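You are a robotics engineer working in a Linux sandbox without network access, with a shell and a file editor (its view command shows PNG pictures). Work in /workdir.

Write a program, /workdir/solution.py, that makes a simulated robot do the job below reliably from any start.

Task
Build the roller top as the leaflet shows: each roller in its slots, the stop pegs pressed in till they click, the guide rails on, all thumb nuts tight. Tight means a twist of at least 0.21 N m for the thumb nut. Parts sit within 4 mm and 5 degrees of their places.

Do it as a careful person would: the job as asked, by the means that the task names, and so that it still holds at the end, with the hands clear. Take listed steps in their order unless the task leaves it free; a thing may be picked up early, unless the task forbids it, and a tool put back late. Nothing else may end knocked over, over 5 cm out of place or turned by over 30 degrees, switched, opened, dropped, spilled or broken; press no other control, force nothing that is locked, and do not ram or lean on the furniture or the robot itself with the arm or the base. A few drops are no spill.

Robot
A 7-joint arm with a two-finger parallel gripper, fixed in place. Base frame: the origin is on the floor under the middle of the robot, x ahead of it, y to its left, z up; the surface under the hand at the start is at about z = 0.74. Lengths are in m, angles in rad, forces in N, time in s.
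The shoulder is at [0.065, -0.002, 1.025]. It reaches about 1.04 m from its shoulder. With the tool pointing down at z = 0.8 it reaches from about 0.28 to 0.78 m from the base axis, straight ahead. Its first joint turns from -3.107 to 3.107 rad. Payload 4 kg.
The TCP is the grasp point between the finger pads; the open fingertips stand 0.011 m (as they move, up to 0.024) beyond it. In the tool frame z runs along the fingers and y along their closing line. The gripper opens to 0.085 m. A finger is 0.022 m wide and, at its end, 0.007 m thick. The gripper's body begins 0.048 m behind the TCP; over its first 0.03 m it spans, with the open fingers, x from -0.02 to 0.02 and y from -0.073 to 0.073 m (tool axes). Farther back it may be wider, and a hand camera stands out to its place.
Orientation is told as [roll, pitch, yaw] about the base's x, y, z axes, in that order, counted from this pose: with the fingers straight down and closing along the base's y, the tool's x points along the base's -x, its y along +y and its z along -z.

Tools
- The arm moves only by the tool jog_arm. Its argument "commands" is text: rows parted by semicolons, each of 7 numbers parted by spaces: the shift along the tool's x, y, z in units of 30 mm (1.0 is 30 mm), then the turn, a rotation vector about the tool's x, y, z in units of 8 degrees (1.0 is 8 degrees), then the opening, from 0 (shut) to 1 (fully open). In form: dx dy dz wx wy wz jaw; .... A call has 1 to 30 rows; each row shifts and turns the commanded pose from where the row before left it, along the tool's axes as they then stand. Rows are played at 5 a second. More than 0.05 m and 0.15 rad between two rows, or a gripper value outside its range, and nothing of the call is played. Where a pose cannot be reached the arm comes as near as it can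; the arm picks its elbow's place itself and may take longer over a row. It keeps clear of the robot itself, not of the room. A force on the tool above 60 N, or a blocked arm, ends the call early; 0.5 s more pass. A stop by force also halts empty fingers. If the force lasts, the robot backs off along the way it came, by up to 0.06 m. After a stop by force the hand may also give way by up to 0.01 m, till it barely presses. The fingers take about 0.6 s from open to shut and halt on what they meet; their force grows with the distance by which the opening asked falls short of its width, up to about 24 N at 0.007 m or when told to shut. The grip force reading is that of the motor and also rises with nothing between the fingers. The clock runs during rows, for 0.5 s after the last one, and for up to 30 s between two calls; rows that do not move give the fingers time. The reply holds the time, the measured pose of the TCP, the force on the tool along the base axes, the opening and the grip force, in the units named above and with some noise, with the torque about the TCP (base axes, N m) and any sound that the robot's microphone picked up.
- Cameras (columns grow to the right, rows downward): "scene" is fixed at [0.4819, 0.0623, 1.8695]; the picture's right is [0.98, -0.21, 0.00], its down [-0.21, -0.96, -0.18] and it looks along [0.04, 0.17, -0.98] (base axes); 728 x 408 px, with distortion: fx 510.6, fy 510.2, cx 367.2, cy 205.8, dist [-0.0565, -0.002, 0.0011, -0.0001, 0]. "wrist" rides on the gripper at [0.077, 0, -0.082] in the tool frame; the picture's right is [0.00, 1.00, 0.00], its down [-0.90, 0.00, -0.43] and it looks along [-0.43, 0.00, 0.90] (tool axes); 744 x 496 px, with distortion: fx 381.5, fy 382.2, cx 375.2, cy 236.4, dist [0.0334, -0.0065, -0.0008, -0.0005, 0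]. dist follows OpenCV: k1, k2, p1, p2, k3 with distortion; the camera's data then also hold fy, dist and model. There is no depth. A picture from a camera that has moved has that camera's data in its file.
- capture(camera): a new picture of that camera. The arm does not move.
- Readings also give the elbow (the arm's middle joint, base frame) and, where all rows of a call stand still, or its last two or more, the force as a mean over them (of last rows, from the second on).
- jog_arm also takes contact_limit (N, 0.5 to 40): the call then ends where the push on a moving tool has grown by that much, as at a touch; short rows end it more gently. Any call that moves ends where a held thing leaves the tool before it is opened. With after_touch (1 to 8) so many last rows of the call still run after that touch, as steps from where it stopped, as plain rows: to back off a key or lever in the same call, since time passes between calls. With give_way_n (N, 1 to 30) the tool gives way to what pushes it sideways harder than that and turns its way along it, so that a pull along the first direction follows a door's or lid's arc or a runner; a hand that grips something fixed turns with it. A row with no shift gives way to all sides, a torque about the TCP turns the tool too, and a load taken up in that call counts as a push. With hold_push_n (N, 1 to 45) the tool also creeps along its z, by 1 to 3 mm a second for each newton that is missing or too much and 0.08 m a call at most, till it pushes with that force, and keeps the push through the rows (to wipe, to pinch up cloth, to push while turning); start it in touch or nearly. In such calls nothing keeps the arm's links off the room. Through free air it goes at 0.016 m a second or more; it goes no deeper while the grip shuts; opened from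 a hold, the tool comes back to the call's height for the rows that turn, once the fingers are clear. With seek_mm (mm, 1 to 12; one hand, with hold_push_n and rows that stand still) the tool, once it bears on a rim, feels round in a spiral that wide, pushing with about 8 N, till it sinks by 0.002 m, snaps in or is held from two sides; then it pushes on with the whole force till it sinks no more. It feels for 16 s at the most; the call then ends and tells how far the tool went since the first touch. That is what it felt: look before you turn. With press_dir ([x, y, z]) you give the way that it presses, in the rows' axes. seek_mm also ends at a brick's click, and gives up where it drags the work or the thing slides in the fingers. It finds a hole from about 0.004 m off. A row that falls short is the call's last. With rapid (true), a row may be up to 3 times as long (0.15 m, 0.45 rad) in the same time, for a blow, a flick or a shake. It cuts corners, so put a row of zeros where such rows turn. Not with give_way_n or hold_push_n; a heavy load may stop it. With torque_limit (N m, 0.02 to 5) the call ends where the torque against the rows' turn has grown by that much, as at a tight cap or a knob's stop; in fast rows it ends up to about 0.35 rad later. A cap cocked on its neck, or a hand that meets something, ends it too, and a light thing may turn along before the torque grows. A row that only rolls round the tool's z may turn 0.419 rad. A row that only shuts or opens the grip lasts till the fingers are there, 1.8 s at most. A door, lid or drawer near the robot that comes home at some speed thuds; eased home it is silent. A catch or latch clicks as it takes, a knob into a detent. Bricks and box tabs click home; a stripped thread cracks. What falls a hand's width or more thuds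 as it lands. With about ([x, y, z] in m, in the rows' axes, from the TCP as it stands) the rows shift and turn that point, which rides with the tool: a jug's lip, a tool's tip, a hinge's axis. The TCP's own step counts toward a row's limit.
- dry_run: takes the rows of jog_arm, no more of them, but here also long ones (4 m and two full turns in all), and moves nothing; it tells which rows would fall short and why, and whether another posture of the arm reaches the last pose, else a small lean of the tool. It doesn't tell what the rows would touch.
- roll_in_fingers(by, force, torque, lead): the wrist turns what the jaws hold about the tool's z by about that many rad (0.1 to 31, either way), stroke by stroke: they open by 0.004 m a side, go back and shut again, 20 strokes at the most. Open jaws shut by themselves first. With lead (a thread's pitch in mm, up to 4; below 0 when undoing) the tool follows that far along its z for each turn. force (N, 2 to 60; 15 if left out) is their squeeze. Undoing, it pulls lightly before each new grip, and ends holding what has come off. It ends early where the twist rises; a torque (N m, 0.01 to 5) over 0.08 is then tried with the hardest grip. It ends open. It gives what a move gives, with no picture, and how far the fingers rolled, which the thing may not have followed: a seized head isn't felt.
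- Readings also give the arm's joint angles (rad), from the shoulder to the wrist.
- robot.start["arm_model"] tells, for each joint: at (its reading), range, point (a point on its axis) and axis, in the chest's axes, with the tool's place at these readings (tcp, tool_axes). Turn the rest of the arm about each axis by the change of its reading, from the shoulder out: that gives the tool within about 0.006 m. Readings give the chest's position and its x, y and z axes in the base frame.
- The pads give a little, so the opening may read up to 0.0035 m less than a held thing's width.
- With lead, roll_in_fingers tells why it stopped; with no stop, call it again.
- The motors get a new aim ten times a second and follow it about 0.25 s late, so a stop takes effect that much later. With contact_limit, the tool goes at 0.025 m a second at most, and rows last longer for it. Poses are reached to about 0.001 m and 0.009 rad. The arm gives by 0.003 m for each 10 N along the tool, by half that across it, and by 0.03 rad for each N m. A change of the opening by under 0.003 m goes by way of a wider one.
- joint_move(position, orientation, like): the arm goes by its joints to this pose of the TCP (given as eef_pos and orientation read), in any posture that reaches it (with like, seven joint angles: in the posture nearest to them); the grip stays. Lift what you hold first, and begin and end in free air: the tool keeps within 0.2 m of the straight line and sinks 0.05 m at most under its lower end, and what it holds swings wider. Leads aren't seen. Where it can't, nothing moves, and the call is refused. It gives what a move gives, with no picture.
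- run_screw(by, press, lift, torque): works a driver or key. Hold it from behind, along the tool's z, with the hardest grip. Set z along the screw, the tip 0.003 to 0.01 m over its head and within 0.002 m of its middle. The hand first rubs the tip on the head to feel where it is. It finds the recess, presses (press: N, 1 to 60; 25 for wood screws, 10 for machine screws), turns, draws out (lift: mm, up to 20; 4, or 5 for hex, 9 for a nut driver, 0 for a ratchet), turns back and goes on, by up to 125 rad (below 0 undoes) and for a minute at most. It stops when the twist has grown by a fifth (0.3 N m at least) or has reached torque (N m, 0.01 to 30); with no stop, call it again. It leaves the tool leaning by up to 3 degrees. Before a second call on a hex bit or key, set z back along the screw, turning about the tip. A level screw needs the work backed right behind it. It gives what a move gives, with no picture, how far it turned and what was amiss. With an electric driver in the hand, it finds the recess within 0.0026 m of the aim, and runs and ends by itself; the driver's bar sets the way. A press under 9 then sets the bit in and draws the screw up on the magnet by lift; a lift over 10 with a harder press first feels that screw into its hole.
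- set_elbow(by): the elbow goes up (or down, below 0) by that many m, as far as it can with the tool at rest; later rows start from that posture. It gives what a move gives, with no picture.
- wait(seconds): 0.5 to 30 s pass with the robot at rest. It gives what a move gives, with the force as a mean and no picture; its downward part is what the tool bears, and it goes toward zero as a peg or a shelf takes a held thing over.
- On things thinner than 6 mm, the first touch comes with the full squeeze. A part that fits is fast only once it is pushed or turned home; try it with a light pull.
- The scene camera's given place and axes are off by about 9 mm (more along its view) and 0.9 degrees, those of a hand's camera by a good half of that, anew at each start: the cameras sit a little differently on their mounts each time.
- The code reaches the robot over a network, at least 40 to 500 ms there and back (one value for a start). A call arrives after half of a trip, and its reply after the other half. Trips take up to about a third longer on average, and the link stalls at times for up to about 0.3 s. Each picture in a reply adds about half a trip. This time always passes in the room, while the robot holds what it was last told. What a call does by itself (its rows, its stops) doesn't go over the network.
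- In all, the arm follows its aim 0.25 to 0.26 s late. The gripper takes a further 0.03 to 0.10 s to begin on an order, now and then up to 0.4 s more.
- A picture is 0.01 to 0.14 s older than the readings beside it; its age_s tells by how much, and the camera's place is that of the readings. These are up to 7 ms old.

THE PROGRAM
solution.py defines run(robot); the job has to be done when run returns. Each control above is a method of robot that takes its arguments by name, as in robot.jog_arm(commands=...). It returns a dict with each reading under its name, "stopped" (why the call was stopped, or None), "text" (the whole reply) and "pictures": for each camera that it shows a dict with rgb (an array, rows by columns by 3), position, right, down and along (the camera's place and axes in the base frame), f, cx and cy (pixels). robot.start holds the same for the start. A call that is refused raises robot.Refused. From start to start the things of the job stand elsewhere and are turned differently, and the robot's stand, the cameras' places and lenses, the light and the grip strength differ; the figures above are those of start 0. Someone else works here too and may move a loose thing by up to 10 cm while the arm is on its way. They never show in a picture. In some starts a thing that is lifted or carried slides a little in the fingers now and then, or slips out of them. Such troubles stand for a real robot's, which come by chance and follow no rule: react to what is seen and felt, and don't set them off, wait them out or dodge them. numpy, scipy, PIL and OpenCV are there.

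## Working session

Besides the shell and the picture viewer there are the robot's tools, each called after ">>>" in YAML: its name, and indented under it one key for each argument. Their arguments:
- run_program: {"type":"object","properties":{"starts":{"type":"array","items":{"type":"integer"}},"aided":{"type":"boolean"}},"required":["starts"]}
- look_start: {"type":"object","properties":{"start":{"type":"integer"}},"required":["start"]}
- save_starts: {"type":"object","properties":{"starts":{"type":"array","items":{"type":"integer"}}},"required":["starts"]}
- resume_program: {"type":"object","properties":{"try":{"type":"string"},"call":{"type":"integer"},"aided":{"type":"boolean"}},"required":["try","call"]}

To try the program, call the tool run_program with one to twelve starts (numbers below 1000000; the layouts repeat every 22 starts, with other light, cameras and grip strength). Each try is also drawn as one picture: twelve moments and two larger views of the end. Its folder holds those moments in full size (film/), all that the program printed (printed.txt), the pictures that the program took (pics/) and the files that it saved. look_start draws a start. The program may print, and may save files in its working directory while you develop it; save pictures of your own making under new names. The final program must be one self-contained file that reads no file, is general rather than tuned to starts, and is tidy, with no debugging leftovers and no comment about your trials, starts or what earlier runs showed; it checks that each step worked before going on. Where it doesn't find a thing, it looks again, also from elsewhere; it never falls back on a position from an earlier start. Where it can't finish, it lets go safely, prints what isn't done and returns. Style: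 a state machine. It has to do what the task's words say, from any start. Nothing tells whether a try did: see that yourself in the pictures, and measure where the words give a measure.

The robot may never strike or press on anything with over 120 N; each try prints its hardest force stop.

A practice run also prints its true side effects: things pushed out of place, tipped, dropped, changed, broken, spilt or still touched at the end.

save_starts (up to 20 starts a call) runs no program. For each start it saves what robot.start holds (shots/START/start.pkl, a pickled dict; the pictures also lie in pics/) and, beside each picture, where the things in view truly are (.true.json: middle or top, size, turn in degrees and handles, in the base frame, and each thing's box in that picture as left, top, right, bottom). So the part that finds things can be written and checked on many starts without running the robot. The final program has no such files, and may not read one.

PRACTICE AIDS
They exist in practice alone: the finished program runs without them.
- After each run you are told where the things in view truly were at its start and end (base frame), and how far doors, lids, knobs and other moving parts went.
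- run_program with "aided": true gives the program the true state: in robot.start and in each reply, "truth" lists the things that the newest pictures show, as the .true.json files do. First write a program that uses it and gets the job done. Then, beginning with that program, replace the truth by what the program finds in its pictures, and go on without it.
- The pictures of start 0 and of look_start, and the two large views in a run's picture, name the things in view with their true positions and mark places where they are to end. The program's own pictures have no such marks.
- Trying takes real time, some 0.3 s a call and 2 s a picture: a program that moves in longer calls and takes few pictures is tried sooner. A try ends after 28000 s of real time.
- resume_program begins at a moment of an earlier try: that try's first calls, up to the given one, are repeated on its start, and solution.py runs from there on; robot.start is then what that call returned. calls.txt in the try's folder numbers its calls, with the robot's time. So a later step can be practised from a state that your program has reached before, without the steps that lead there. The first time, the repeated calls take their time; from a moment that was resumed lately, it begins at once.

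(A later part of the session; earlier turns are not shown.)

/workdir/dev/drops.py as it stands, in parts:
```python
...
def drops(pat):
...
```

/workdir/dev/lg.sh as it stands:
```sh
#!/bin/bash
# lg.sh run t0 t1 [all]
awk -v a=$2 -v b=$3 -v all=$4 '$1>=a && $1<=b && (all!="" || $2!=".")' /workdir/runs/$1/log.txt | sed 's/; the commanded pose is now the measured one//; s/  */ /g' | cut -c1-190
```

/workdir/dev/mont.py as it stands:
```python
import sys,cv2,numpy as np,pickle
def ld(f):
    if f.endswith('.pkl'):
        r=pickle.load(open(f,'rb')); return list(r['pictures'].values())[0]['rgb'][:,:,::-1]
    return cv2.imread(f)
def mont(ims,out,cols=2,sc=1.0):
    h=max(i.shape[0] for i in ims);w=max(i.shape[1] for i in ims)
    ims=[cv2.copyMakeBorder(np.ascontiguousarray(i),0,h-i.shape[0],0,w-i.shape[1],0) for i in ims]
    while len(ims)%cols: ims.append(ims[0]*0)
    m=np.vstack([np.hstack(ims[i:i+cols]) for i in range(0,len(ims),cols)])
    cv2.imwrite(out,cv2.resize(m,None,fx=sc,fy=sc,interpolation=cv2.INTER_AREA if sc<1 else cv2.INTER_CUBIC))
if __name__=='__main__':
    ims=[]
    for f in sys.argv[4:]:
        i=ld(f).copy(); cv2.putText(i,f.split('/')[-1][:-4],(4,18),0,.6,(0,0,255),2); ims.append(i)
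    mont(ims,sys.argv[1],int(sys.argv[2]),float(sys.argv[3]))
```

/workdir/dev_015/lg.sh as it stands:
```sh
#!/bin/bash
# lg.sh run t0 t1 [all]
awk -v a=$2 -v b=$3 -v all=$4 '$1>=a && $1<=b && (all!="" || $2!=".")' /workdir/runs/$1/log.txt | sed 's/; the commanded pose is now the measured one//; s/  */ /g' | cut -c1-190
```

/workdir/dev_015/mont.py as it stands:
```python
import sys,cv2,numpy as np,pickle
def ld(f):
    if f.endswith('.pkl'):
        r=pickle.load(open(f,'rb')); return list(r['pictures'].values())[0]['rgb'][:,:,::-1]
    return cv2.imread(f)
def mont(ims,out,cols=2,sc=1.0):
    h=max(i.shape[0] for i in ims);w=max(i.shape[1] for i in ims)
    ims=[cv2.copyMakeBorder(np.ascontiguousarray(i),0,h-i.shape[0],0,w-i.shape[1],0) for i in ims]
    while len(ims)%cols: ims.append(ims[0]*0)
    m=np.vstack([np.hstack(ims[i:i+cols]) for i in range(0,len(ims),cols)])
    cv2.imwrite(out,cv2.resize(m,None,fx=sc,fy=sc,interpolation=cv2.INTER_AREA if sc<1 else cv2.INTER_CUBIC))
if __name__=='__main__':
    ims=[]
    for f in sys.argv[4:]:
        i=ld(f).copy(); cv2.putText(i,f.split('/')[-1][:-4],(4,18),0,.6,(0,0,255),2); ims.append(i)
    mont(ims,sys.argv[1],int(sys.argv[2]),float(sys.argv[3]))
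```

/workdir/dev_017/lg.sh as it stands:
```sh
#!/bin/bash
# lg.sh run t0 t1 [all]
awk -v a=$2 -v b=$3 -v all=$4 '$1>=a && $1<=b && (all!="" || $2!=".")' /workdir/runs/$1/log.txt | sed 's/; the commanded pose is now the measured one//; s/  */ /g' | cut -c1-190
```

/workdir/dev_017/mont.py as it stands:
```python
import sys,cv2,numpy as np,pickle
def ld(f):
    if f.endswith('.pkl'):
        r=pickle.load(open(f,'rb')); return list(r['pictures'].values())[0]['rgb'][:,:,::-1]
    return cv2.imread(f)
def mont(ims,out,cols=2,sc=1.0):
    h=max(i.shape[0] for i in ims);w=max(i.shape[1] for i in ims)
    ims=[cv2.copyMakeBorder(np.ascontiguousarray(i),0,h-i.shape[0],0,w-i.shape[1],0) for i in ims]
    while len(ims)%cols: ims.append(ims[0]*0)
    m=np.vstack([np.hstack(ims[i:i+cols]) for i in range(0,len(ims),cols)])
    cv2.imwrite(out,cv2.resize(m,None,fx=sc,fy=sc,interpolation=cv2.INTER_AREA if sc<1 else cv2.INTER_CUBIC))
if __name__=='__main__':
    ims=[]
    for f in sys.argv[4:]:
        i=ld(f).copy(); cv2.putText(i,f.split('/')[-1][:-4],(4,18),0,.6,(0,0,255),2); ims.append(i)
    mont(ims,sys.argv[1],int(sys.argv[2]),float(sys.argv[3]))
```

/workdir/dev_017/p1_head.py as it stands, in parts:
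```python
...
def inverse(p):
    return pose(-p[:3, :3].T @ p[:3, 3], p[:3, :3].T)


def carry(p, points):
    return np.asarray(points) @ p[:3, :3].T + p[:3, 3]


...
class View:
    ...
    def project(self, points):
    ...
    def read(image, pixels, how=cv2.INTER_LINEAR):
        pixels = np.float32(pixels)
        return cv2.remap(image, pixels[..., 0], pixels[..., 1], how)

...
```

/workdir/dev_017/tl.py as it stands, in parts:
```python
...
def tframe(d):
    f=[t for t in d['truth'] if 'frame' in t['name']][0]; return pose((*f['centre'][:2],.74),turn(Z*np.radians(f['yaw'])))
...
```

```bash
cd /workdir; cat dev/dbg.py dev/x_drop.py dev/tl.py dev/tv.py dev/drops.py dev/build.py
```

```text
# DEBUG
import pickle, time
_L = open('log.txt', 'w')
_NOW = [0.0]
def _f(x):
    if isinstance(x, (float, np.floating)): return '%.4g' % x if abs(x) < 1 else '%.2f' % x
    if isinstance(x, np.ndarray): return '[' + ' '.join(_f(v) for v in x.round(4).ravel()) + ']'
    if isinstance(x, (list, tuple)): return '(' + ' '.join(_f(v) for v in x) + ')'
    return str(x)
def log(*a):
    print('%6.1f' % _NOW[0], *[_f(x) for x in a], file=_L, flush=True)
def trace(arm, limits):
    r = arm.reply; _NOW[0] = r['time_s']
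    log('      .', limits or '', np.array(r['eef_pos']), 'e', (between(arm.aim, arm.tool) * 1e3).round(1), 'F', arm.force.round(1), 'T', np.array(r['wrist_torque']), 'o', r['opening'], r['grasp_force'], r.get('heard', ''), (r['stopped'] or '')[:200])
_N = [0]
def keep(view, reply, builder):
    _N[0] += 1
    job = builder.job
    pickle.dump(dict(picture={k: v for k, v in view.picture.items() if k != 'rgb'}, png=cv2.imencode('.png', view.picture['rgb'][:, :, ::-1])[1], tool=view.tool, opening=view.opening,
                     mount=builder.mount, tint=builder.tint, frame=builder.frame, truth=reply.get('truth'), held=job and job.held, kind=job and job.part.kind.name,
                     place=job and job.part.place, filled=[s.filled for s in builder.seats]), open('v%03d.pkl' % _N[0], 'wb'))
    log('picture', _N[0])
    _T[0] = reply.get('truth') or []
_T = [[]]
def near(kind, place):
    ts = [t for t in _T[0] if t['name'] == kind.name]
    if not ts: return ''
    t = min(ts, key=lambda t: np.linalg.norm(t['centre'] - place[:3, 3]))
    return 'true-est', ((t['centre'] - place[:3, 3]) * 1e3).round(1), t['yaw'], t.get('tilt')
_align = Builder.align
_cnt = {}
def _drop_align(self):
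    arm, job, kind = self.arm, self.job, self.job.part.kind
    _cnt[kind] = _cnt.get(kind, 0) + 1
    rng = np.random.default_rng(int(abs(arm.tool[0, 3]) * 1e5))
    if not hasattr(self, '_all'): self._all = rng.random() < 0.6
    if not (kind is NUT or (kind in (PEG, RAIL) and self._all)):
        return _align(self)
    play, frac = arm.play, rng.uniform(0.2, 0.95)
    def broken(rows, **limits):
        k = max(int(frac * (len(rows) - 3)), 2)
        play(rows[:k] + [(p, kind.width + 0.006) for p, _ in rows[k:k + 3]])
        arm.play = play
        raise Trouble('injected')
    arm.play = broken
    try:
        _align(self)
    except Trouble:
        pass
    arm.aim = arm.tool
    point = (arm.tool @ job.held)[:3, 3]
    point[2] = TABLE_Z + 0.02
    log('DROPPED', kind.name, frac, point, carry(inverse(self.frame), point))
    arm.burden = arm.burden[:0]
    self.look_round(point)
    truth = self.robot.capture(camera='scene')['truth'] + _T[0]
    log('LANDED', [(np.array(t['centre']), t['yaw'], t.get('tilt')) for t in truth if t['name'] == kind.name])
    self.seats.remove(job.seat)
    self.job = None
    return State.CHOOSE
Builder.align = _drop_align
def _no_inspect(self): return State.CHOOSE
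Builder.inspect = _no_inspect
_survey = Builder.survey
def _once(self):
    if getattr(self, '_surveyed', 0) > 1: return State.FINISH
    self._surveyed = getattr(self, '_surveyed', 0) + 1
    return _survey(self)
Builder.survey = _once
exec(open('/workdir/dev/tv.py').read().split("if __name__")[0])
import re
def pics(run,state,group=False):
    out=[];cur=None
    for l in open(rd(run)+'/log.txt'):
        m=re.search(r'== (\w+)',l)
        if m:
            cur=m.group(1)
            if cur==state and group: out.append([])
        m=re.search(r'picture (\d+)',l)
        if m and cur==state: (out[-1] if group else out).append(int(m.group(1)))
    return out
def tframe(d):
    f=[t for t in d['truth'] if 'frame' in t['name']][0]; return pose((*f['centre'][:2],.74),turn(Z*np.radians(f['yaw'])))
def runs(pat): return [r.split('/')[-1] for r in sorted(glob.glob('/workdir/runs/'+pat))]
import sys,pickle,time,glob; sys.path.insert(0,'/workdir/dev')
for _f in ('p1_head','p2_find','p3_arm','p4_plan','p5_job'): exec(open(f'/workdir/dev/{_f}.py').read())
from mont import mont
np.set_printoptions(precision=2,suppress=True,linewidth=200)
def log(*a): pass
K={k.name:k for k in BUILD_ORDER}
def rd(run): return glob.glob(f'/workdir/runs/{run}*')[0] if '_start' not in run else f'/workdir/runs/{run}'
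def lv(run,n):
    d=pickle.load(open(f'{rd(run)}/v{n:03d}.pkl','rb')); p=dict(d['picture'],rgb=cv2.imdecode(d['png'],1)[:,:,::-1])
    return View(p,d['tint'],d['tool'],d['mount'],d['opening']),d
COL={'red':(0,0,255),'blue':(255,0,0),'yellow':(0,220,255),'grey':(255,255,255),'dark':(255,0,255),'wood':(0,90,150),'table':(60,110,60)}
def classes(v):
    im=sum(v.colour(k)[...,None]*np.array(c) for k,c in COL.items())*v.open[...,None]
    return np.uint8(np.clip(im,0,255))
def draw(v,kind,place,solids=(),zoom=3,half=None,base=None):
    im=np.ascontiguousarray(v.picture['rgb'][:,:,::-1] if base is None else base)
    im=cv2.resize(im,None,fx=zoom,fy=zoom,interpolation=cv2.INTER_CUBIC)
    p=profiles(v,kind,place,solids,2.5)
    if p is not None:
        o,ok=p.peaks()
        for q,a,b in zip(v.project(p.points),o,ok):
            cv2.circle(im,tuple(np.int32((q+.5)*zoom)),2,(0,255,0) if b and abs(a)<1.1 else (0,255,255) if b else (0,0,255),-1)
    if half:
        c=np.int32(v.project(place[:3,3])*zoom); h=half*zoom; im=cv2.copyMakeBorder(im,h,h,h,h,0)[c[1]:c[1]+2*h,c[0]:c[0]+2*h]
    return im
def bgr(v): return np.ascontiguousarray(v.picture['rgb'][:,:,::-1])
def tplace(d,kind,near):
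    t=min([t for t in d['truth'] if t['name']==kind.name],key=lambda t:np.linalg.norm(t['centre']-near[:3,3]))
    return pose(t['centre'],turn(Z*np.radians(t['yaw']+90*(kind in ROLLERS))))
if __name__=='__main__':
    ims=[]
    for a in sys.argv[3:]:
        run,ns=a.split(':')
        for n in ns.split(','):
            v,d=lv(run,int(n.rstrip('c'))); im=classes(v) if n.endswith('c') else bgr(v); cv2.putText(im,n,(4,24),0,.8,(0,0,255),2); ims.append(im)
    mont(ims,'/workdir/dev/v/a.png',int(sys.argv[1]),float(sys.argv[2]))
exec(open('/workdir/dev/tl.py').read())
def drops(pat):
    out=[]
    for r in runs(pat):
        cur=None
        for l in open(rd(r)+'/log.txt'):
            m=re.search(r'DROPPED (\w+ \w+) (\S+) \[(.*?)\]',l)
            if m: cur=dict(run=r,kind=K[m.group(1)],point=np.array(m.group(3).split(),float),n=[])
            m=re.search(r'picture (\d+)',l)
            if m and cur: cur['n'].append(int(m.group(1)))
            if 'LANDED' in l and cur: out.append(cur); cur=None
    return out
import sys,re
src=''.join(open(f'/workdir/dev/{f}.py').read() for f in ('p1_head','p2_find','p3_arm','p4_plan','p5_job'))
if len(sys.argv)>1 and sys.argv[1]=='final':
    src=''.join(l for l in src.splitlines(True) if not l.rstrip().endswith('#D'))
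else:
    src+=open('/workdir/dev/dbg.py').read()
    for f in sys.argv[1:]: src+='\n'+open(f).read()
compile(src,'solution.py','exec')
open('/workdir/solution.py','w').write(src)
print(len(src.splitlines()),'lines')
```

```bash
cd /workdir; dev/lg.sh 019_start171 270 345 all | cut -c1-200 | head -80; python3 dev/tv.py 3 0.75 019_start171:38,39,40,41,42,43,54,56,57
```

```text
 271.5 . [0.6422 0.161 0.8664] e [0.7 -1.50 1.00 1.80 -5.70 -1.40] F [0.3 -0.2 -0.2] T [0.01 0 0] o 0.0196 35.70 
 271.5 picture 36
 271.5 held True 0.8214 23 [-0.5686 -0.0074 0.0467 0.3222 -1.21 -0.0021] (true-est [-0.1 0 0.1] 9.00 1)
 271.5 held False 0.8214 23 [-0.5857 0.0099 0.0748 1.84 -3.37 -0.0121] (true-est [-0.1 0 0.1] 9.00 1)
 271.5 frame (0.7966 0.7966 0.7966) 376 [0.3584 -0.0187 -0 0 0 -1.05]
 271.5 == PLACE (stop peg the right hole)
 274.9 . [0.6797 0.1745 0.8174] e [-0.7 0.2 -1.10 1.60 2.80 -1.40] F [0.8 -0.4 -0.6] T [0.01 -0.05 -0.01] o 0.0196 35.40 
 276.6 . {'contact_limit': 3.5} [0.6811 0.1742 0.8085] e [0.8 -0.1 17.30 0.1 -1.40 -1.00] F [-0.1 -0.3 0.3] T [0.02 -0.01 -0.03] o 0.0196 35.70 stopped in row 6: the force on the tool change
 276.6 gap True 9.04
 276.6 == PRESS (stop peg the right hole)
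 282.0 . {'contact_limit': 30} [0.6806 0.1743 0.7989] e [-0.5 0.1 13.40 1.20 -3.80 0] F [-3.80 -2.50 19.40] T [-0.16 0.1 0.01] o 0.0196 35.80 snap 
 282.0 pressed snap -0.5639
 283.0 . [0.6806 0.1743 0.799] e [0 0 0.1 -0 0 0] F [3.60 0.7 1.80] T [-0.05 -0.17 0] o 0.0196 36.00 
 283.9 . [0.6785 0.1743 0.7984] e [-2.10 0 -0.5 -0 0 0] F [0.8 0.2 0.2] T [0 -0.02 -0.03] o 0.0347 0.1 
 285.1 . [0.6785 0.175 0.8336] e [-2.00 0.7 -0.3 -0 0 0] F [-0.4 0.4 -0.1] T [0.04 -0.03 0.01] o 0.0347 0.1 
 285.1 == INSPECT None
 285.1 == CHOOSE None
 285.1 job guide rail the left wall 0.9767 [0.2951 0.5245 0.7688 -1.13 -0 -0] 0.034 [0.4769 0.6913 0.8027 -1.23 -0 -0]
 285.1 == PICK (guide rail the left wall)
 289.2 . [0.5616 0.1519 0.8487] e [-0.2 -0.7 -0.1 -3.50 0.9 2.50] F [-0.3 -0.2 -0.2] T [-0.02 0 0] o 0.0347 0.1 
 289.2 picture 37
 289.2 part 0.9935 153 [0.1796 -0.6277 -0.8364 0 0 -2.25] (true-est [-0.2 -0.3 0.8] -48.00 0)
 291.3 . [0.5615 0.152 0.8003] e [-0.4 0.2 0.4 -2.00 2.20 4.80] F [0.1 -0 -0.4] T [0.01 0.01 -0.04] o 0.0347 0.1 
 291.3 picture 38
 291.3 part 0.9135 95 [-0.1233 0.2408 -0.1844 0 0 0.0688] (true-est [-0.1 -0.5 0.9] -48.00 0)
 293.7 . {'contact_limit': 6} [0.5618 0.1521 0.7672] e [0 0 -0.6 -1.50 1.70 3.60] F [0.5 -0.4 0.7] T [0.01 -0.02 -0.02] o 0.0347 0 
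 294.7 . [0.5618 0.1521 0.7673] e [0 0 -0.5 -2.20 2.40 -5.40] F [0.3 -0.2 -0.2] T [0.34 0.43 0.16] o 0.0162 35.90 
 296.8 . {'contact_limit': 8} [0.5621 0.1513 0.8028] e [0.3 -0.8 0 -3.70 1.10 -5.40] F [0.4 -0.2 -0.7] T [-0.01 -0.02 0.01] o 0.0162 35.80 
 296.8 == ALIGN (guide rail the left wall)
 300.0 . [0.6504 0.29 0.846] e [1.00 -0.8 -0.1 3.30 6.50 -0.3] F [0.3 0.1 -0.7] T [-0.01 -0.01 -0.02] o 0.0162 36.00 
 300.0 picture 39
 300.0 held True 0.8983 53 [0.0111 0.4006 -0.1275 0.3307 3.59 -2.30] (true-est [-0.1 0 0.6] -43.00 0)
 300.0 held False 0.8983 53 [0.0138 0.4088 -0.2317 0.6476 3.54 -2.43] (true-est [-0.1 0.1 0.5] -43.00 0)
 300.0 frame (0.6948 0.6948 0.6948) 255 [-0.1184 0.1234 -0 0 0 -0.3862]
 300.0 == PLACE (guide rail the left wall)
 303.1 . [0.6747 0.3176 0.8329] e [0.5 0.1 0.1 1.10 3.60 2.40] F [0.6 0.5 -0.9] T [-0.01 -0.02 0] o 0.0162 35.40 
 305.5 . {'contact_limit': 3.5} [0.6749 0.3171 0.8146] e [0.5 -0.5 20.80 2.20 4.20 1.80] F [0.4 0.9 -0.2] T [-0.02 -0.01 0] o 0.0162 36.00 stopped in row 9: the force on the tool changed by 
 305.5 gap True 12.79
 323.6 . {'hold_push_n': 5, 'press_dir': [0.009, -0.002, 1.0], 'seek_mm': 3} [0.6749 0.3153 0.8009] e [0 -1.80 -13.70 9.00 -9.40 38.90] F [-0.3 -0.2 3.30] T [0.02 -0.1 -0.62] o 0.0168 36.30 
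 323.6 sought -0.9169 None (-0.0002 -0.0024 -0.0004)
 326.8 . {'hold_push_n': 6, 'press_dir': [0.008, 0.011, 0.9999]} [0.6749 0.3152 0.8008] e [0 -0.1 -0.1 0.1 -1.40 -12.00] F [3.30 10.20 3.40] T [0.26 0.07 -0.95] o 0.0165 35.60 
 326.8 swung -1.02
 330.0 . {'hold_push_n': 6, 'press_dir': [0.007, 0.012, 0.9999]} [0.6751 0.3151 0.8007] e [0.2 -0.1 -0.1 -0.9 3.50 -1.00] F [1.30 8.50 3.80] T [0.12 -0.06 -0.93] o 0.0165 35.70 
 330.0 swung -1.12
 330.0 TROUBLE the guide rail did not go into the left wall
 330.0 == RECOVER (guide rail the left wall)
 331.1 . {'contact_limit': 8} [0.675 0.3151 0.8008] e [-0.1 0 -39.90 3.70 -3.30 -12.00] F [1.60 1.30 -0.6] T [-0.01 -0.08 -0.26] o 0.0165 35.40 stopped in row 3: the force on the tool change
 332.1 . [0.6748 0.3151 0.8017] e [-0.2 0 0.9 -0.7 -0.7 9.00] F [0.2 0.3 1.00] T [-0.04 0.05 0] o 0.0267 0.3 
 333.3 . [0.6741 0.3135 0.8354] e [-0.8 -1.00 -0.4 -0.7 -0.7 9.00] F [1.30 -0.1 -0.2] T [-0.01 0.01 -0.02] o 0.0259 0.1 
 333.3 == SURVEY None
 339.1 . [0.6126 -0.0971 1.12] e [1.20 1.00 1.50 0.5 3.00 4.50] F [-0.2 -0.2 -0.2] T [0.01 -0.01 -0.04] o 0.0851 0 
 339.1 picture 40
 343.2 . [0.5382 0.2737 1.11] e [0.8 -2.10 0.5 -2.10 -5.80 1.90] F [-0 0 -0] T [-0.02 -0.02 0] o 0.0851 0.1 
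 343.2 picture 41
```

View /workdir/dev/v/a.png

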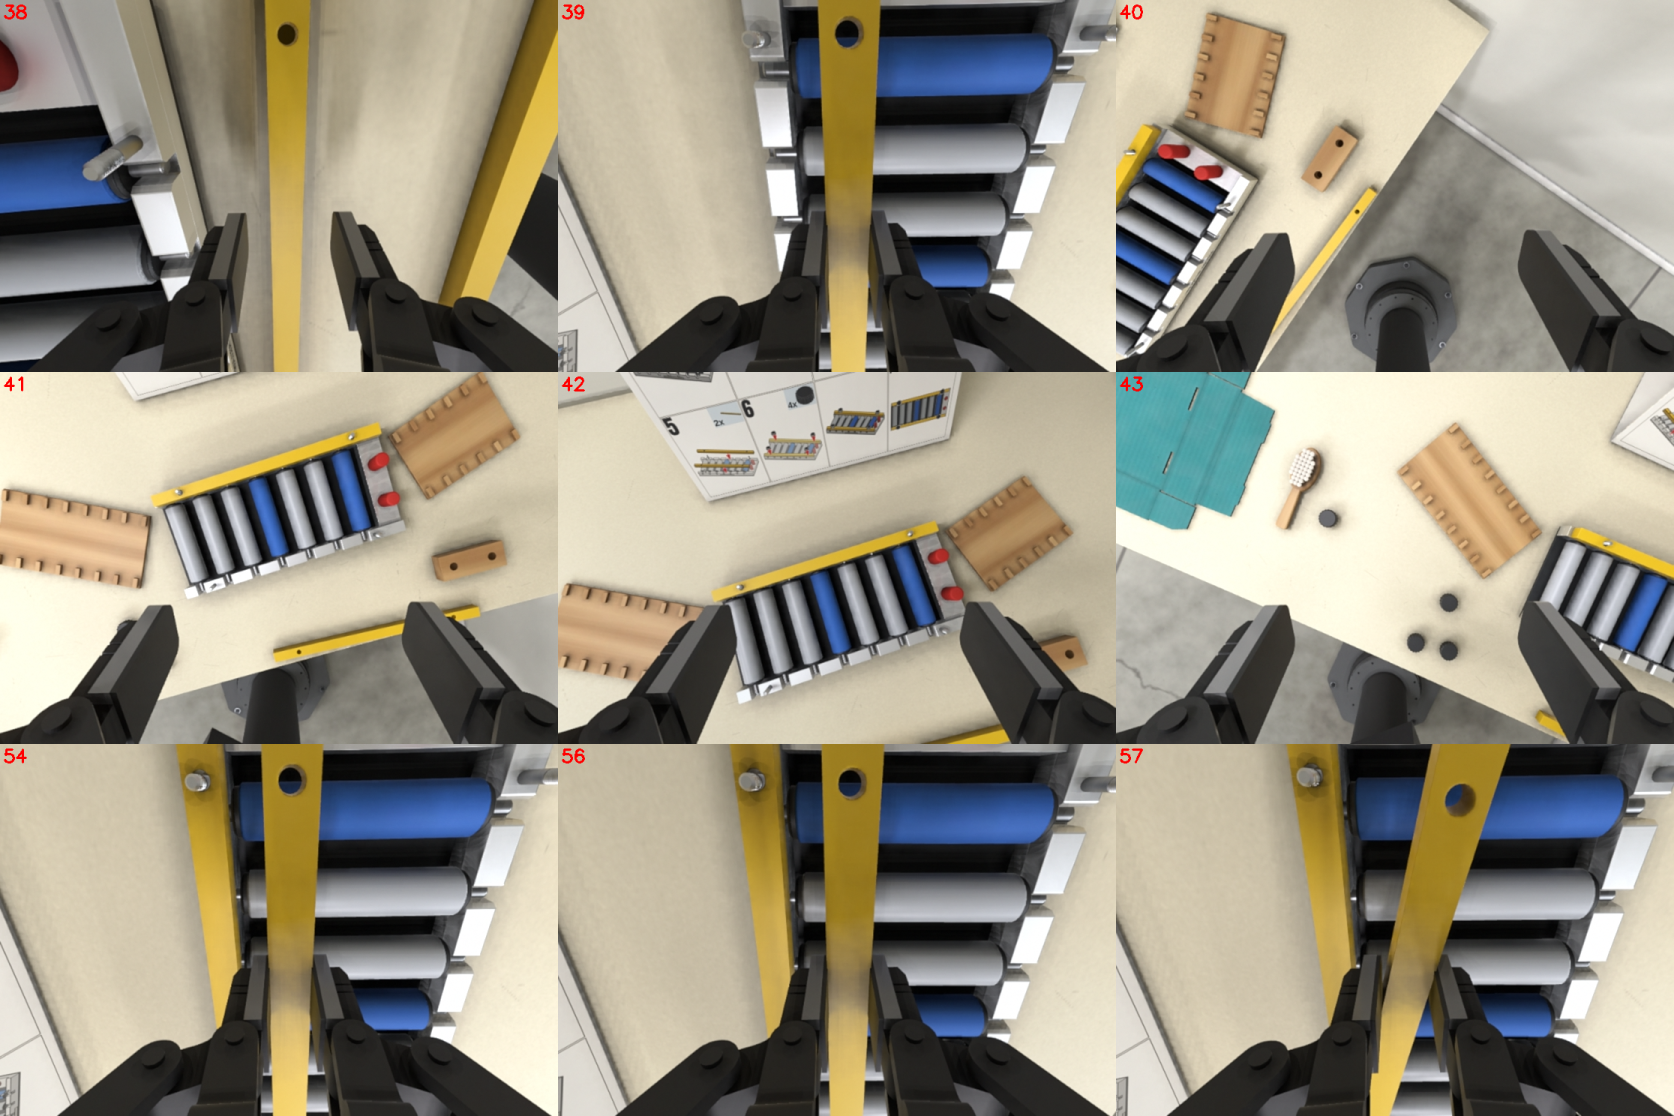

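```bash
cd /workdir; grep -n "TROUBLE" runs/019_start173/log.txt runs/019_start165/log.txt | cut -c1-150; t=$(grep -m1 "could not be lifted" runs/019_start173/log.txt | awk '{print int($1)}'); dev/lg.sh 019_start173 $((t-14)) $((t+6)) all; grep -h "left the tool" runs/*/log.txt | wc -l;  grep -l "left the tool" runs/0{0,1[0-7]}*/log.txt 2>/dev/null
```

```text
runs/019_start173/log.txt:247: 253.1 TROUBLE the stop peg could not be lifted
runs/019_start173/log.txt:291: 303.8 TROUBLE the stop peg is not where it was
runs/019_start165/log.txt:372: 395.3 TROUBLE the guide rail is not where it was
 239.5 . {'contact_limit': 3.5} [0.5711 0.3191 0.7752] e [-0.5 -0.1 7.70 0.6 1.60 1.60] F [-0.5 0.8 -0.9] T [0.03 -0.02 -0.07] o 0.0276 42.10 stopped in row 8: the force on the tool changed 
 239.5 gap True -0.265
 240.5 . [0.5712 0.3191 0.7753] e [0.1 0 0.1 0 0 0] F [-0.2 0.1 0.1] T [-0.02 0.01 0.02] o 0.0332 0 
 241.7 . [0.5722 0.3186 0.8108] e [1.00 -0.5 0.6 0 0 0] F [-0.3 -0.3 -0.3] T [0.01 0 0.03] o 0.0332 0.1 
 241.7 == INSPECT None
 241.7 == CHOOSE None
 241.7 job stop peg the right hole 0.2827 [0.2567 0.4511 0.7875 0.0051 0 0] 0.038 [0.9823 0.6444 0.7997 0.0091 0 -0]
 241.7 == PICK (stop peg the right hole)
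 246.0 . [0.4972 0.115 0.8676] e [0.9 0.5 0.1 1.00 -3.90 3.80] F [0 -0.4 -0.1] T [0.03 0.01 -0.03] o 0.0384 0.1 
 246.0 picture 33
 246.0 part 1.00 60 [0.696 1.13 0.0017 -0 0 0] (true-est [-1.00 -0.6 0.2] 123.00 0)
 247.9 . [0.497 0.116 0.8194] e [-0 0.4 -0.1 0 -0 -5.20] F [0 0.2 -0] T [-0.01 0.01 0] o 0.0384 0.1 
 247.9 picture 34
 247.9 part 0.9333 56 [0.0436 -0.1934 0.1403 -0 -0 0] (true-est [-1.10 -0.4 0] 123.00 0)
 250.2 . {'contact_limit': 6} [0.4973 0.1158 0.7879] e [0.2 0.4 0.2 0 -0 -3.90] F [0.6 -0.6 -0.7] T [0 0.01 -0.02] o 0.0384 0.2 
 251.2 . [0.4971 0.1159 0.7879] e [0 0.5 0.2 0 -0 -3.90] F [0.1 0 -0.3] T [0.03 -0.01 -0.02] o 0.0201 43.00 
 253.1 . {'contact_limit': 8} [0.4968 0.1159 0.8117] e [-0.3 0.5 -11.00 0 -0 -3.90] F [0.5 0.5 0] T [0.01 -0.01 0.02] o 0.0002 31.80 stopped in row 7: the force on the tool changed by as muc
 253.1 TROUBLE the stop peg could not be lifted
 253.1 == RECOVER (stop peg the right hole)
 254.3 . [0.4972 0.1156 0.847] e [0.4 -0.3 0.3 0 0 0] F [-0.1 -0.1 -1.10] T [-0.01 0.01 0.02] o 0.0002 31.00 
 254.3 == SURVEY None
 258.3 . [0.6205 0.0209 1.11] e [0.8 1.40 -0.4 -1.90 1.90 1.00] F [0.1 -0.4 0.1] T [-0.02 0.02 0.02] o 0.0849 0 
 258.3 picture 35
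6
runs/014_start1/log.txt
runs/015_start124/log.txt
runs/017_start137/log.txt
```

```bash
cd /workdir; grep -B6 -A3 "left the tool" runs/*/log.txt | sed 's/  */ /g' | cut -c1-260; sed -n 244,247p runs/019_start173/log.txt | cut -c1-400; grep -c . runs/019_start173/log.txt; python3 dev/tv.py 3 0.75 019_start173:33,34,35,36,37,38
```

```text
runs/014_start1/log.txt- 420.1 picture 58
runs/014_start1/log.txt- 420.1 held True 0.7857 22 [0.1768 0.0328 -0.1723 -0.5545 -0.2126 0.5998] (true-est [9.50 8.90 -6.60] 63.00 6)
runs/014_start1/log.txt- 420.1 held False 0.8621 25 [1.58 0.4982 -1.76 -2.09 6.87 2.31] (true-est [11.10 10.00 -7.40] 63.00 6)
runs/014_start1/log.txt- 420.1 frame 0.4739 109 [-1.29 -0.5422 -0 0 -0 -2.53]
runs/014_start1/log.txt- 420.1 frame 0.4115 93 [-1.70 -0.0415 -0 -0 -0 -7.39]
runs/014_start1/log.txt- 420.1 == FIND_FRAME (thumb nut the front left stud)
runs/014_start1/log.txt: 426.2 . [0.4348 -0.4161 1.11] e [0.8 0.8 -0.2 -3.00 -2.70 2.00] F [0.1 -0.4 -0.4] T [0.03 0.01 -0.02] o 0 13.80 thud stopped in row 24: the held thing left the tool; the commanded pose is now the measured one
runs/014_start1/log.txt: 426.2 TROUBLE the arm was stopped: stopped in row 24: the held thing left the tool; the commanded pose is now the measured one
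runs/014_start1/log.txt- 426.2 == RECOVER (thumb nut the front left stud)
runs/014_start1/log.txt- 427.9 . [0.4248 -0.4047 1.15] e [0 0.3 0 0 0 0] F [-0.1 -0.3 -0.6] T [-0.02 -0.01 0] o 0 14.00 
runs/014_start1/log.txt- 427.9 == SURVEY None
--
runs/015_start124/log.txt- 479.9 part 0.9314 95 [-0.074 0.5837 0.5371 -0 -0 -0.0536] (true-est [0.8 -1.00 1.30] -52.00 0)
runs/015_start124/log.txt- 481.4 . [0.3861 0.0453 0.7987] e [-0.1 0.4 -0.7 -2.80 0.4 -3.30] F [0.4 0.4 0.3] T [0.02 -0.04 -0.02] o 0.0341 0 
runs/015_start124/log.txt- 483.4 . {'contact_limit': 6} [0.3862 0.0453 0.7676] e [0 0.4 0.2 -2.10 0.3 -2.50] F [0.8 -0.6 -0.5] T [-0.02 -0.04 0.01] o 0.0341 0.1 
runs/015_start124/log.txt- 484.5 . [0.3861 0.0456 0.7674] e [-0.1 0.7 -0 4.70 -2.00 4.50] F [-0 0.2 0] T [0.02 -0.03 0] o 0.0159 42.60 
runs/015_start124/log.txt- 485.8 . [0.3863 0.0448 0.8031] e [0.1 -0.1 0.7 1.90 -1.70 4.50] F [0.2 -1.00 -1.00] T [-0.03 -0.1 0.02] o 0.0159 43.00 
runs/015_start124/log.txt- 485.8 == ALIGN (guide rail the right wall)
runs/015_start124/log.txt: 488.5 . [0.4799 0.1965 0.8485] e [-16.80 -43.90 1.60 0.5 5.00 -37.10] F [-0.5 1.20 -0.2] T [-0.17 -0.12 0.02] o 0 34.20 stopped in row 11: the held thing left the tool; the commanded pose is now the measured one
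runs/015_start124/log.txt: 488.5 TROUBLE the arm was stopped: stopped in row 11: the held thing left the tool; the commanded pose is now the measured one
runs/015_start124/log.txt- 488.5 == RECOVER (guide rail the right wall)
runs/015_start124/log.txt- 489.8 . [0.481 0.1925 0.8844] e [1.00 -4.00 0.9 -1.40 -1.40 -6.00] F [-0.6 -0.8 0] T [-0.02 -0.02 -0.02] o 0 34.10 
runs/015_start124/log.txt- 491.1 . [0.4807 0.1928 0.9401] e [-0.1 -0.5 0.1 -0.3 -0.3 -1.20] F [0.2 0.1 0] T [0.02 0.02 -0.02] o 0 33.90 
--
runs/017_start137/log.txt- 795.5 part 0.8818 97 [0.1319 -0.0778 -0.0544 -0 -0 -0.1442] (true-est [0.4 -0.5 0.7] -45.00 0)
runs/017_start137/log.txt- 797.6 . [0.4507 0.0272 0.7998] e [0.2 0.9 -0.2 -0.7 -5.00 1.30] F [0 0 -0.6] T [0.01 -0.01 -0.04] o 0.034 0 
runs/017_start137/log.txt- 799.8 . {'contact_limit': 6} [0.4497 0.0259 0.7662] e [-0.8 -0.4 -1.80 0.8 4.80 1.00] F [-0.1 -0.3 0.6] T [0.02 0 0] o 0.034 0 
runs/017_start137/log.txt- 801.1 . [0.4499 0.0258 0.7666] e [-0.6 -0.5 -1.40 2.30 3.40 1.00] F [0.1 0.2 0.5] T [-0.05 -0.04 0.01] o 0.0161 38.40 
runs/017_start137/log.txt- 803.5 . {'contact_limit': 8} [0.4502 0.0274 0.802] e [-0.3 1.10 -1.00 1.60 2.70 3.00] F [-1.20 0.4 -1.30] T [-0.05 -0.06 0.03] o 0.0161 38.70 
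runs/017_start137/log.txt- 803.5 == ALIGN (guide rail the right wall)
runs/017_start137/log.txt: 805.8 . [0.5052 0.0748 0.8444] e [-78.00 -98.40 -0.5 -0.6 2.20 53.80] F [-0.6 2.30 1.10] T [-0.13 -0.07 -0.05] o 0 30.00 stopped in row 7: the held thing left the tool; the commanded pose is now the measured one
runs/017_start137/log.txt: 805.8 TROUBLE the arm was stopped: stopped in row 7: the held thing left the tool; the commanded pose is now the measured one
runs/017_start137/log.txt- 805.8 == RECOVER (guide rail the right wall)
runs/017_start137/log.txt- 807.3 . [0.5047 0.0726 0.8798] e [-0.6 -2.10 0.4 -2.90 -2.80 -2.00] F [0.8 0 0.1] T [-0.01 0 -0.03] o 0 30.00 
runs/017_start137/log.txt- 807.3 == SURVEY None
 250.2       . {'contact_limit': 6} [0.4973 0.1158 0.7879] e [0.2 0.4 0.2 0 -0 -3.90] F [0.6 -0.6 -0.7] T [0 0.01 -0.02] o 0.0384 0.2  
 251.2       .  [0.4971 0.1159 0.7879] e [0 0.5 0.2 0 -0 -3.90] F [0.1 0 -0.3] T [0.03 -0.01 -0.02] o 0.0201 43.00  
 253.1       . {'contact_limit': 8} [0.4968 0.1159 0.8117] e [-0.3 0.5 -11.00 0 -0 -3.90] F [0.5 0.5 0] T [0.01 -0.01 0.02] o 0.0002 31.80  stopped in row 7: the force on the tool changed by as much as was asked; the commanded pose now lies on the row's line, as far along as the tool got
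 253.1 TROUBLE the stop peg could not be lifted
295
```

View /workdir/dev/v/a.png

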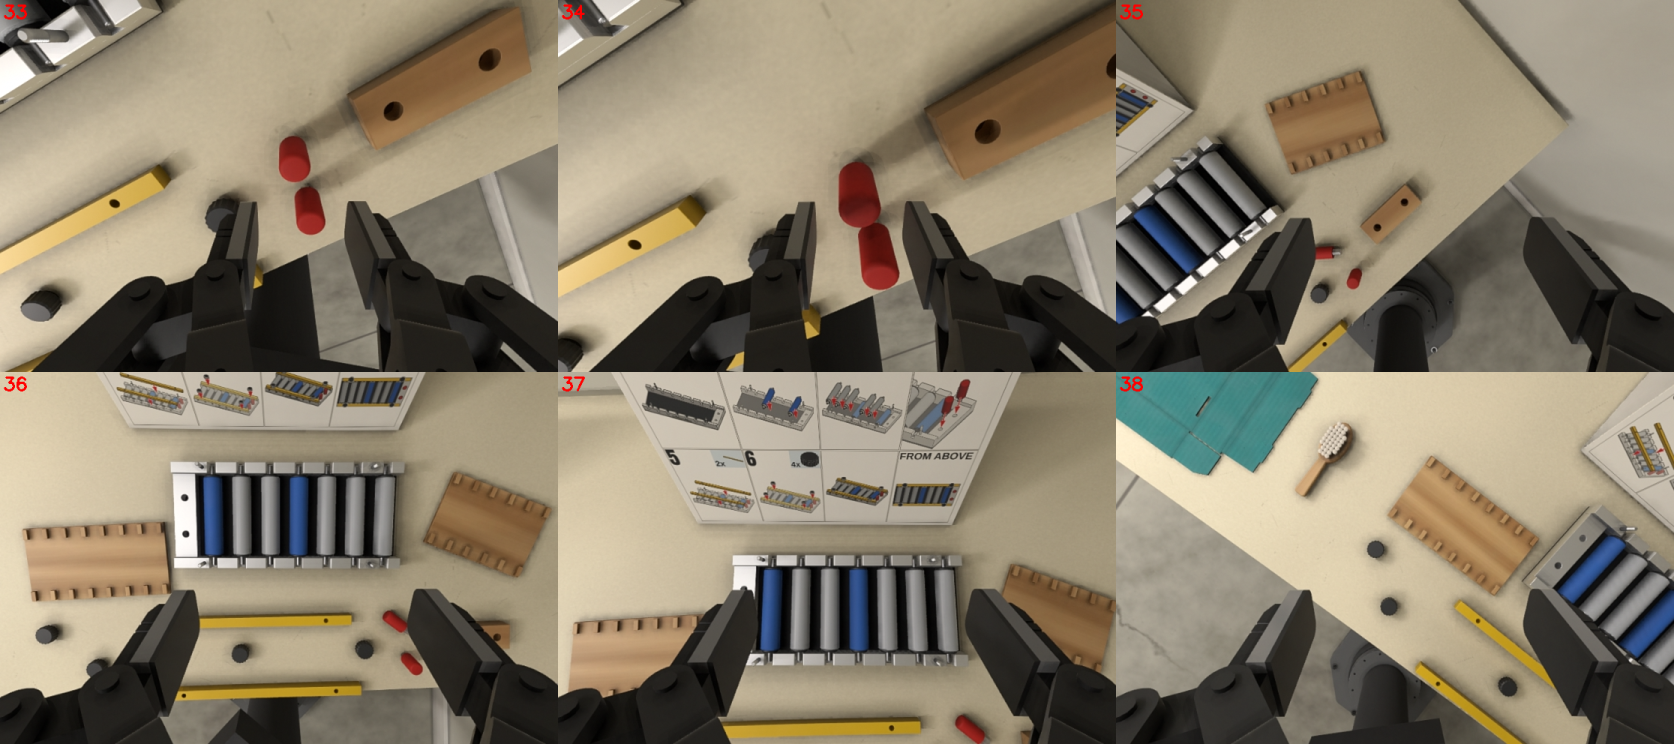

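```bash
cd /workdir; for r in runs/01[5-9]*; do awk -v r=$(basename $r) '/== PLACE \(guide rail/{on=1; printf "\n%s:", r; next} /==/{on=0} on && /gap|sought|swung/{printf " %s %s", $2, ($2=="gap"?$4:$3)}' $r/log.txt; done | grep -v "gap -\?[0-2]\.[0-9e-]*$" | head -40; echo; grep -h -A60 "DROPPED" runs/019*/log.txt | grep "DROPPED\|LANDED" | sed 's/  */ /g' | cut -c1-100 | grep -c DROPPED
cat > dev/t13.py <<'E'
exec(open('/workdir/dev/drops.py').read())
for i,d in enumerate(drops('01[89]*')):
    v,p=lv(d['run'],d['n'][1]); ts=[t for t in p['truth'] if t['name']==d['kind'].name]
    if not ts: print(i,d['run'],d['kind'].name,'unseen'); continue
    t=min(ts,key=lambda t:np.linalg.norm(t['centre'][:2]-d['point'][:2]))
    print(i,d['run'],d['kind'].name,d['n'][0],np.round((t['centre']-d['point'])[:2]*1e3),round(t['centre'][2]-.74,3),t['yaw'],t.get('tilt'),np.round(carry(inverse(tframe(p)) if any('frame' in x['name'] for x in p['truth']) else inverse(p['frame']),t['centre'])[:2],2))
print(t)
E
python3 dev/t13.py | grep -v roller
```

```text
015_start123: gap 14.07 sought 4.51 swung 0.001315
015_start124: gap 14.01 sought -0.5871
015_start125: gap 25.15 sought -1.14
015_start126: gap 14.92 sought 5.42 swung 0.6228
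015_start126: gap 26.36 sought 26.36 swung 26.26 sought 25.86 swung 25.76 sought 25.36 swung 25.36
015_start126: gap 26.68 sought 25.68 swung 25.48 sought 25.18 swung 23.98 sought 1.72
015_start129: gap 17.25 sought -0.8492
015_start129: gap 14.45 sought -0.4397
015_start130: gap 12.98 sought -0.9114
015_start130: gap 12.55 sought -1.05
015_start131: gap 12.34 sought -1.35
015_start131: gap 12.42 sought -1.77
015_start132: gap 10.80 sought -1.59
017_start133: gap 13.63 sought -0.2743
017_start134: gap 14.20 sought 0.09667
017_start135: gap 12.87 sought -0.8358
017_start135: gap 17.81 sought -0.685
017_start136: gap 13.56 sought -0.4304
017_start137: gap 14.12 sought 0.1212
017_start138: gap 26.62 sought -0.08222
017_start139: gap 13.80 sought -0.8977
017_start140: gap 13.14 sought -0.7561
017_start141: gap 4.51 swung -0.2933
017_start142: gap 13.43 sought -1.37
017_start142: gap 4.66 swung -0.3407
017_start143: gap 14.09 sought -0.8063
017_start143: gap 5.24 swung 0.1397
019_start162: gap 14.57 sought 0.6656
019_start162: gap 14.41 sought -0.08764
019_start163: gap 14.14 sought -0.3576
019_start168: gap 12.63 sought -1.67
019_start168: gap 6.52 swung -0.4828
019_start171: gap 12.79 sought -0.9169 swung -1.02 swung -1.12
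019_start171: gap 15.59 sought 15.39 swung 15.39
019_start171: gap 15.44 sought 15.24 swung 15.24
019_start171: gap 26.83 sought 15.63 swung 15.63 sought 15.33 swung 15.53
019_start172: gap 13.64 sought -0.4652

50
5 018_start151 stop peg 53 [  0. -43.] 0.017 102.0 90 [0.12 0.04]
14 018_start154 stop peg 43 [ 13. -70.] 0.01 46.0 90 [ 0.19 -0.11]
15 018_start154 stop peg 48 [-88. -36.] 0.025 161.0 0 [-0.02 -0.28]
23 018_start157 stop peg 54 [ 34. -10.] 0.046 -148.0 46 [ 0.16 -0.02]
27 018_start158 stop peg 40 [ 34. -25.] 0.025 -94.0 0 [0.19 0.  ]
28 018_start158 stop peg 45 [-26. -48.] 0.025 167.0 0 [ 0.26 -0.23]
29 018_start158 guide rail 50 [-82. -49.] 0.008 -45.0 0 [-0.03 -0.19]
30 018_start158 guide rail 55 [-42. -31.] 0.008 -49.0 90 [-0.   -0.14]
31 018_start158 thumb nut 60 [  3. 170.] 0.013 -124.0 85 [-0.24  0.18]
32 018_start158 thumb nut 71 [-62. -51.] 0.008 -77.0 0 [-0.36 -0.28]
41 019_start162 thumb nut 45 [-34.  13.] 0.013 179.0 85 [-0.2   0.07]
42 019_start162 thumb nut 50 [-18. 105.] 0.013 179.0 85 [-0.2   0.07]
43 019_start162 thumb nut 55 [-63.  50.] 0.008 133.0 0 [-0.25 -0.07]
44 019_start162 thumb nut 60 [23. 38.] 0.013 179.0 85 [-0.2   0.07]
45 019_start163 thumb nut 45 [-78.  -2.] 0.008 114.0 0 [-0.46 -0.12]
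46 019_start163 thumb nut 50 [25. 58.] 0.035 -147.0 135 [ 0.01 -0.  ]
47 019_start163 thumb nut 55 [-71.  29.] 0.008 -131.0 0 [-0.19 -0.11]
48 019_start163 thumb nut 60 [-40. -27.] 0.013 26.0 85 [-0.14 -0.11]
49 019_start164 thumb nut 45 [  0. -24.] 0.008 155.0 180 [-0.27  0.01]
50 019_start164 thumb nut 50 [-77.  75.] 0.037 -73.0 66 [-0.08 -0.04]
51 019_start164 thumb nut 55 [-14. -34.] 0.008 0.0 0 [-0.29 -0.13]
52 019_start164 thumb nut 60 [-80.  33.] 0.037 -6.0 34 [-0.08  0.  ]
53 019_start165 stop peg 41 [ 31. -27.] 0.01 -175.0 90 [ 0.21 -0.  ]
54 019_start165 stop peg 46 [ -2. -24.] 0.059 143.0 0 [ 0.16 -0.08]
55 019_start165 guide rail 51 [-41. -37.] 0.046 -48.0 180 [ 0.01 -0.02]
56 019_start165 guide rail 70 [41. 25.] 0.046 -48.0 180 [ 0.01 -0.02]
57 019_start165 thumb nut 75 [-45.  50.] 0.019 -122.0 85 [-0.35 -0.05]
58 019_start165 thumb nut 80 [-56.  36.] 0.014 -159.0 180 [-0.24 -0.03]
59 019_start165 thumb nut 85 [-40.  67.] 0.008 131.0 0 [ 0.03 -0.1 ]
60 019_start165 thumb nut 90 [-74. -12.] 0.008 45.0 0 [-0.18 -0.2 ]
61 019_start166 stop peg 33 [-28. -56.] 0.025 13.0 18 [ 0.21 -0.21]
62 019_start166 stop peg 38 [-22. -24.] 0.025 -79.0 0 [ 0.14 -0.09]
63 019_start166 guide rail 43 [-86. -45.] 0.046 -40.0 0 [-0.04 -0.05]
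64 019_start166 guide rail 48 [33. 51.] 0.046 -40.0 0 [-0.04 -0.05]
65 019_start166 thumb nut 53 [-36.  10.] 0.035 66.0 127 [-0.04  0.04]
66 019_start166 thumb nut 58 [ 17. -45.] 0.008 15.0 0 [-0.27 -0.08]
67 019_start166 thumb nut 63 [-64.  53.] 0.062 0.0 9 [-0.13 -0.06]
68 019_start166 thumb nut 68 [-14.   3.] 0.008 84.0 0 [-0.14 -0.12]
69 019_start167 stop peg 33 [ 91. -15.] 0.01 -47.0 90 [ 0.21 -0.01]
70 019_start167 stop peg 38 [102.  33.] 0.01 -47.0 90 [ 0.21 -0.01]
71 019_start167 guide rail 43 [-62. -82.] 0.008 136.0 90 [ 0.01 -0.1 ]
72 019_start168 thumb nut 46 [-26.  45.] 0.008 55.0 0 [-0.35  0.15]
73 019_start168 thumb nut 51 [-73.  33.] 0.014 96.0 0 [-0.29  0.03]
74 019_start168 thumb nut 56 [-69.   7.] 0.008 -118.0 0 [-0.39 -0.14]
75 019_start168 thumb nut 61 [ 28. 193.] 0.014 96.0 0 [-0.29  0.03]
76 019_start169 stop peg 33 [ -3. -74.] 0.01 103.0 90 [ 0.2  -0.22]
77 019_start169 stop peg 38 [-27. -81.] 0.01 91.0 90 [ 0.16 -0.15]
78 019_start169 guide rail 43 [-12. -25.] 0.046 -37.0 0 [0.   0.01]
79 019_start169 guide rail 48 [29. 35.] 0.046 -37.0 0 [0.   0.01]
80 019_start169 thumb nut 53 [-84.  20.] 0.008 -31.0 0 [-0.48 -0.02]
81 019_start169 thumb nut 64 [ 1. 19.] 0.014 -26.0 87 [ 0.1  -0.09]
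82 019_start169 thumb nut 69 [-58.  32.] 0.008 120.0 0 [-0.2  -0.12]
83 019_start170 stop peg 33 [ 16. -23.] 0.036 39.0 90 [0.15 0.01]
84 019_start170 stop peg 38 [ 29. -44.] 0.014 142.0 66 [ 0.3  -0.07]
85 019_start170 guide rail 43 [-51. -60.] 0.008 -49.0 180 [ 0.03 -0.1 ]
86 019_start170 guide rail 54 [-36. -41.] 0.018 -52.0 86 [ 0.01 -0.09]
87 019_start172 thumb nut 45 [-66.   5.] 0.013 110.0 85 [-0.37 -0.07]
88 019_start172 thumb nut 50 [-94. 108.] 0.011 -38.0 20 [-0.24 -0.04]
89 019_start172 thumb nut 55 [-52.  21.] 0.013 -48.0 85 [-0.24 -0.04]
90 019_start172 thumb nut 60 [40. 68.] 0.012 32.0 25 [-0.19  0.  ]
{'name': 'thumb nut', 'centre': [0.462, 0.402, 0.752], 'size': [0.028, 0.028, 0.017], 'yaw': 32.0, 'tilt': 25, 'foot_top_z': [0.736, 0.767]}
```

```bash
cd /workdir; cat > dev/t14.py <<'E'
exec(open('/workdir/dev/drops.py').read())
D=drops('01[89]*')
ims=[]
for i in map(int,sys.argv[1].split(',')):
    d=D[i]
    v,p=lv(d['run'],d['n'][1]); t=min([t for t in p['truth'] if t['name']==d['kind'].name],key=lambda t:np.linalg.norm(t['centre'][:2]-d['point'][:2]))
    for n in d['n'][:3]:
        v,p=lv(d['run'],n); c=np.int32(v.project(np.array(t['centre']))); h=50
        im=cv2.copyMakeBorder(bgr(v),300,300,300,300,0)[c[1]+300-h:c[1]+300+h,c[0]+300-h:c[0]+300+h]
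        if im.shape[:2]!=(2*h,2*h): im=np.zeros((2*h,2*h,3),np.uint8)
        im=cv2.resize(im,None,fx=1.8,fy=1.8,interpolation=cv2.INTER_CUBIC); cv2.putText(im,'%d t%s'%(i,t.get('tilt')),(2,12),0,.45,(0,255,0),1); ims.append(im)
mont(ims,'/workdir/dev/v/a.png',9,1)
E
python3 dev/t14.py 5,14,23,53,54,61,69,76,77,83,84,41,46,48,49,50,52,57,58,65,67,81,87,88
```

```text
(no output)
```

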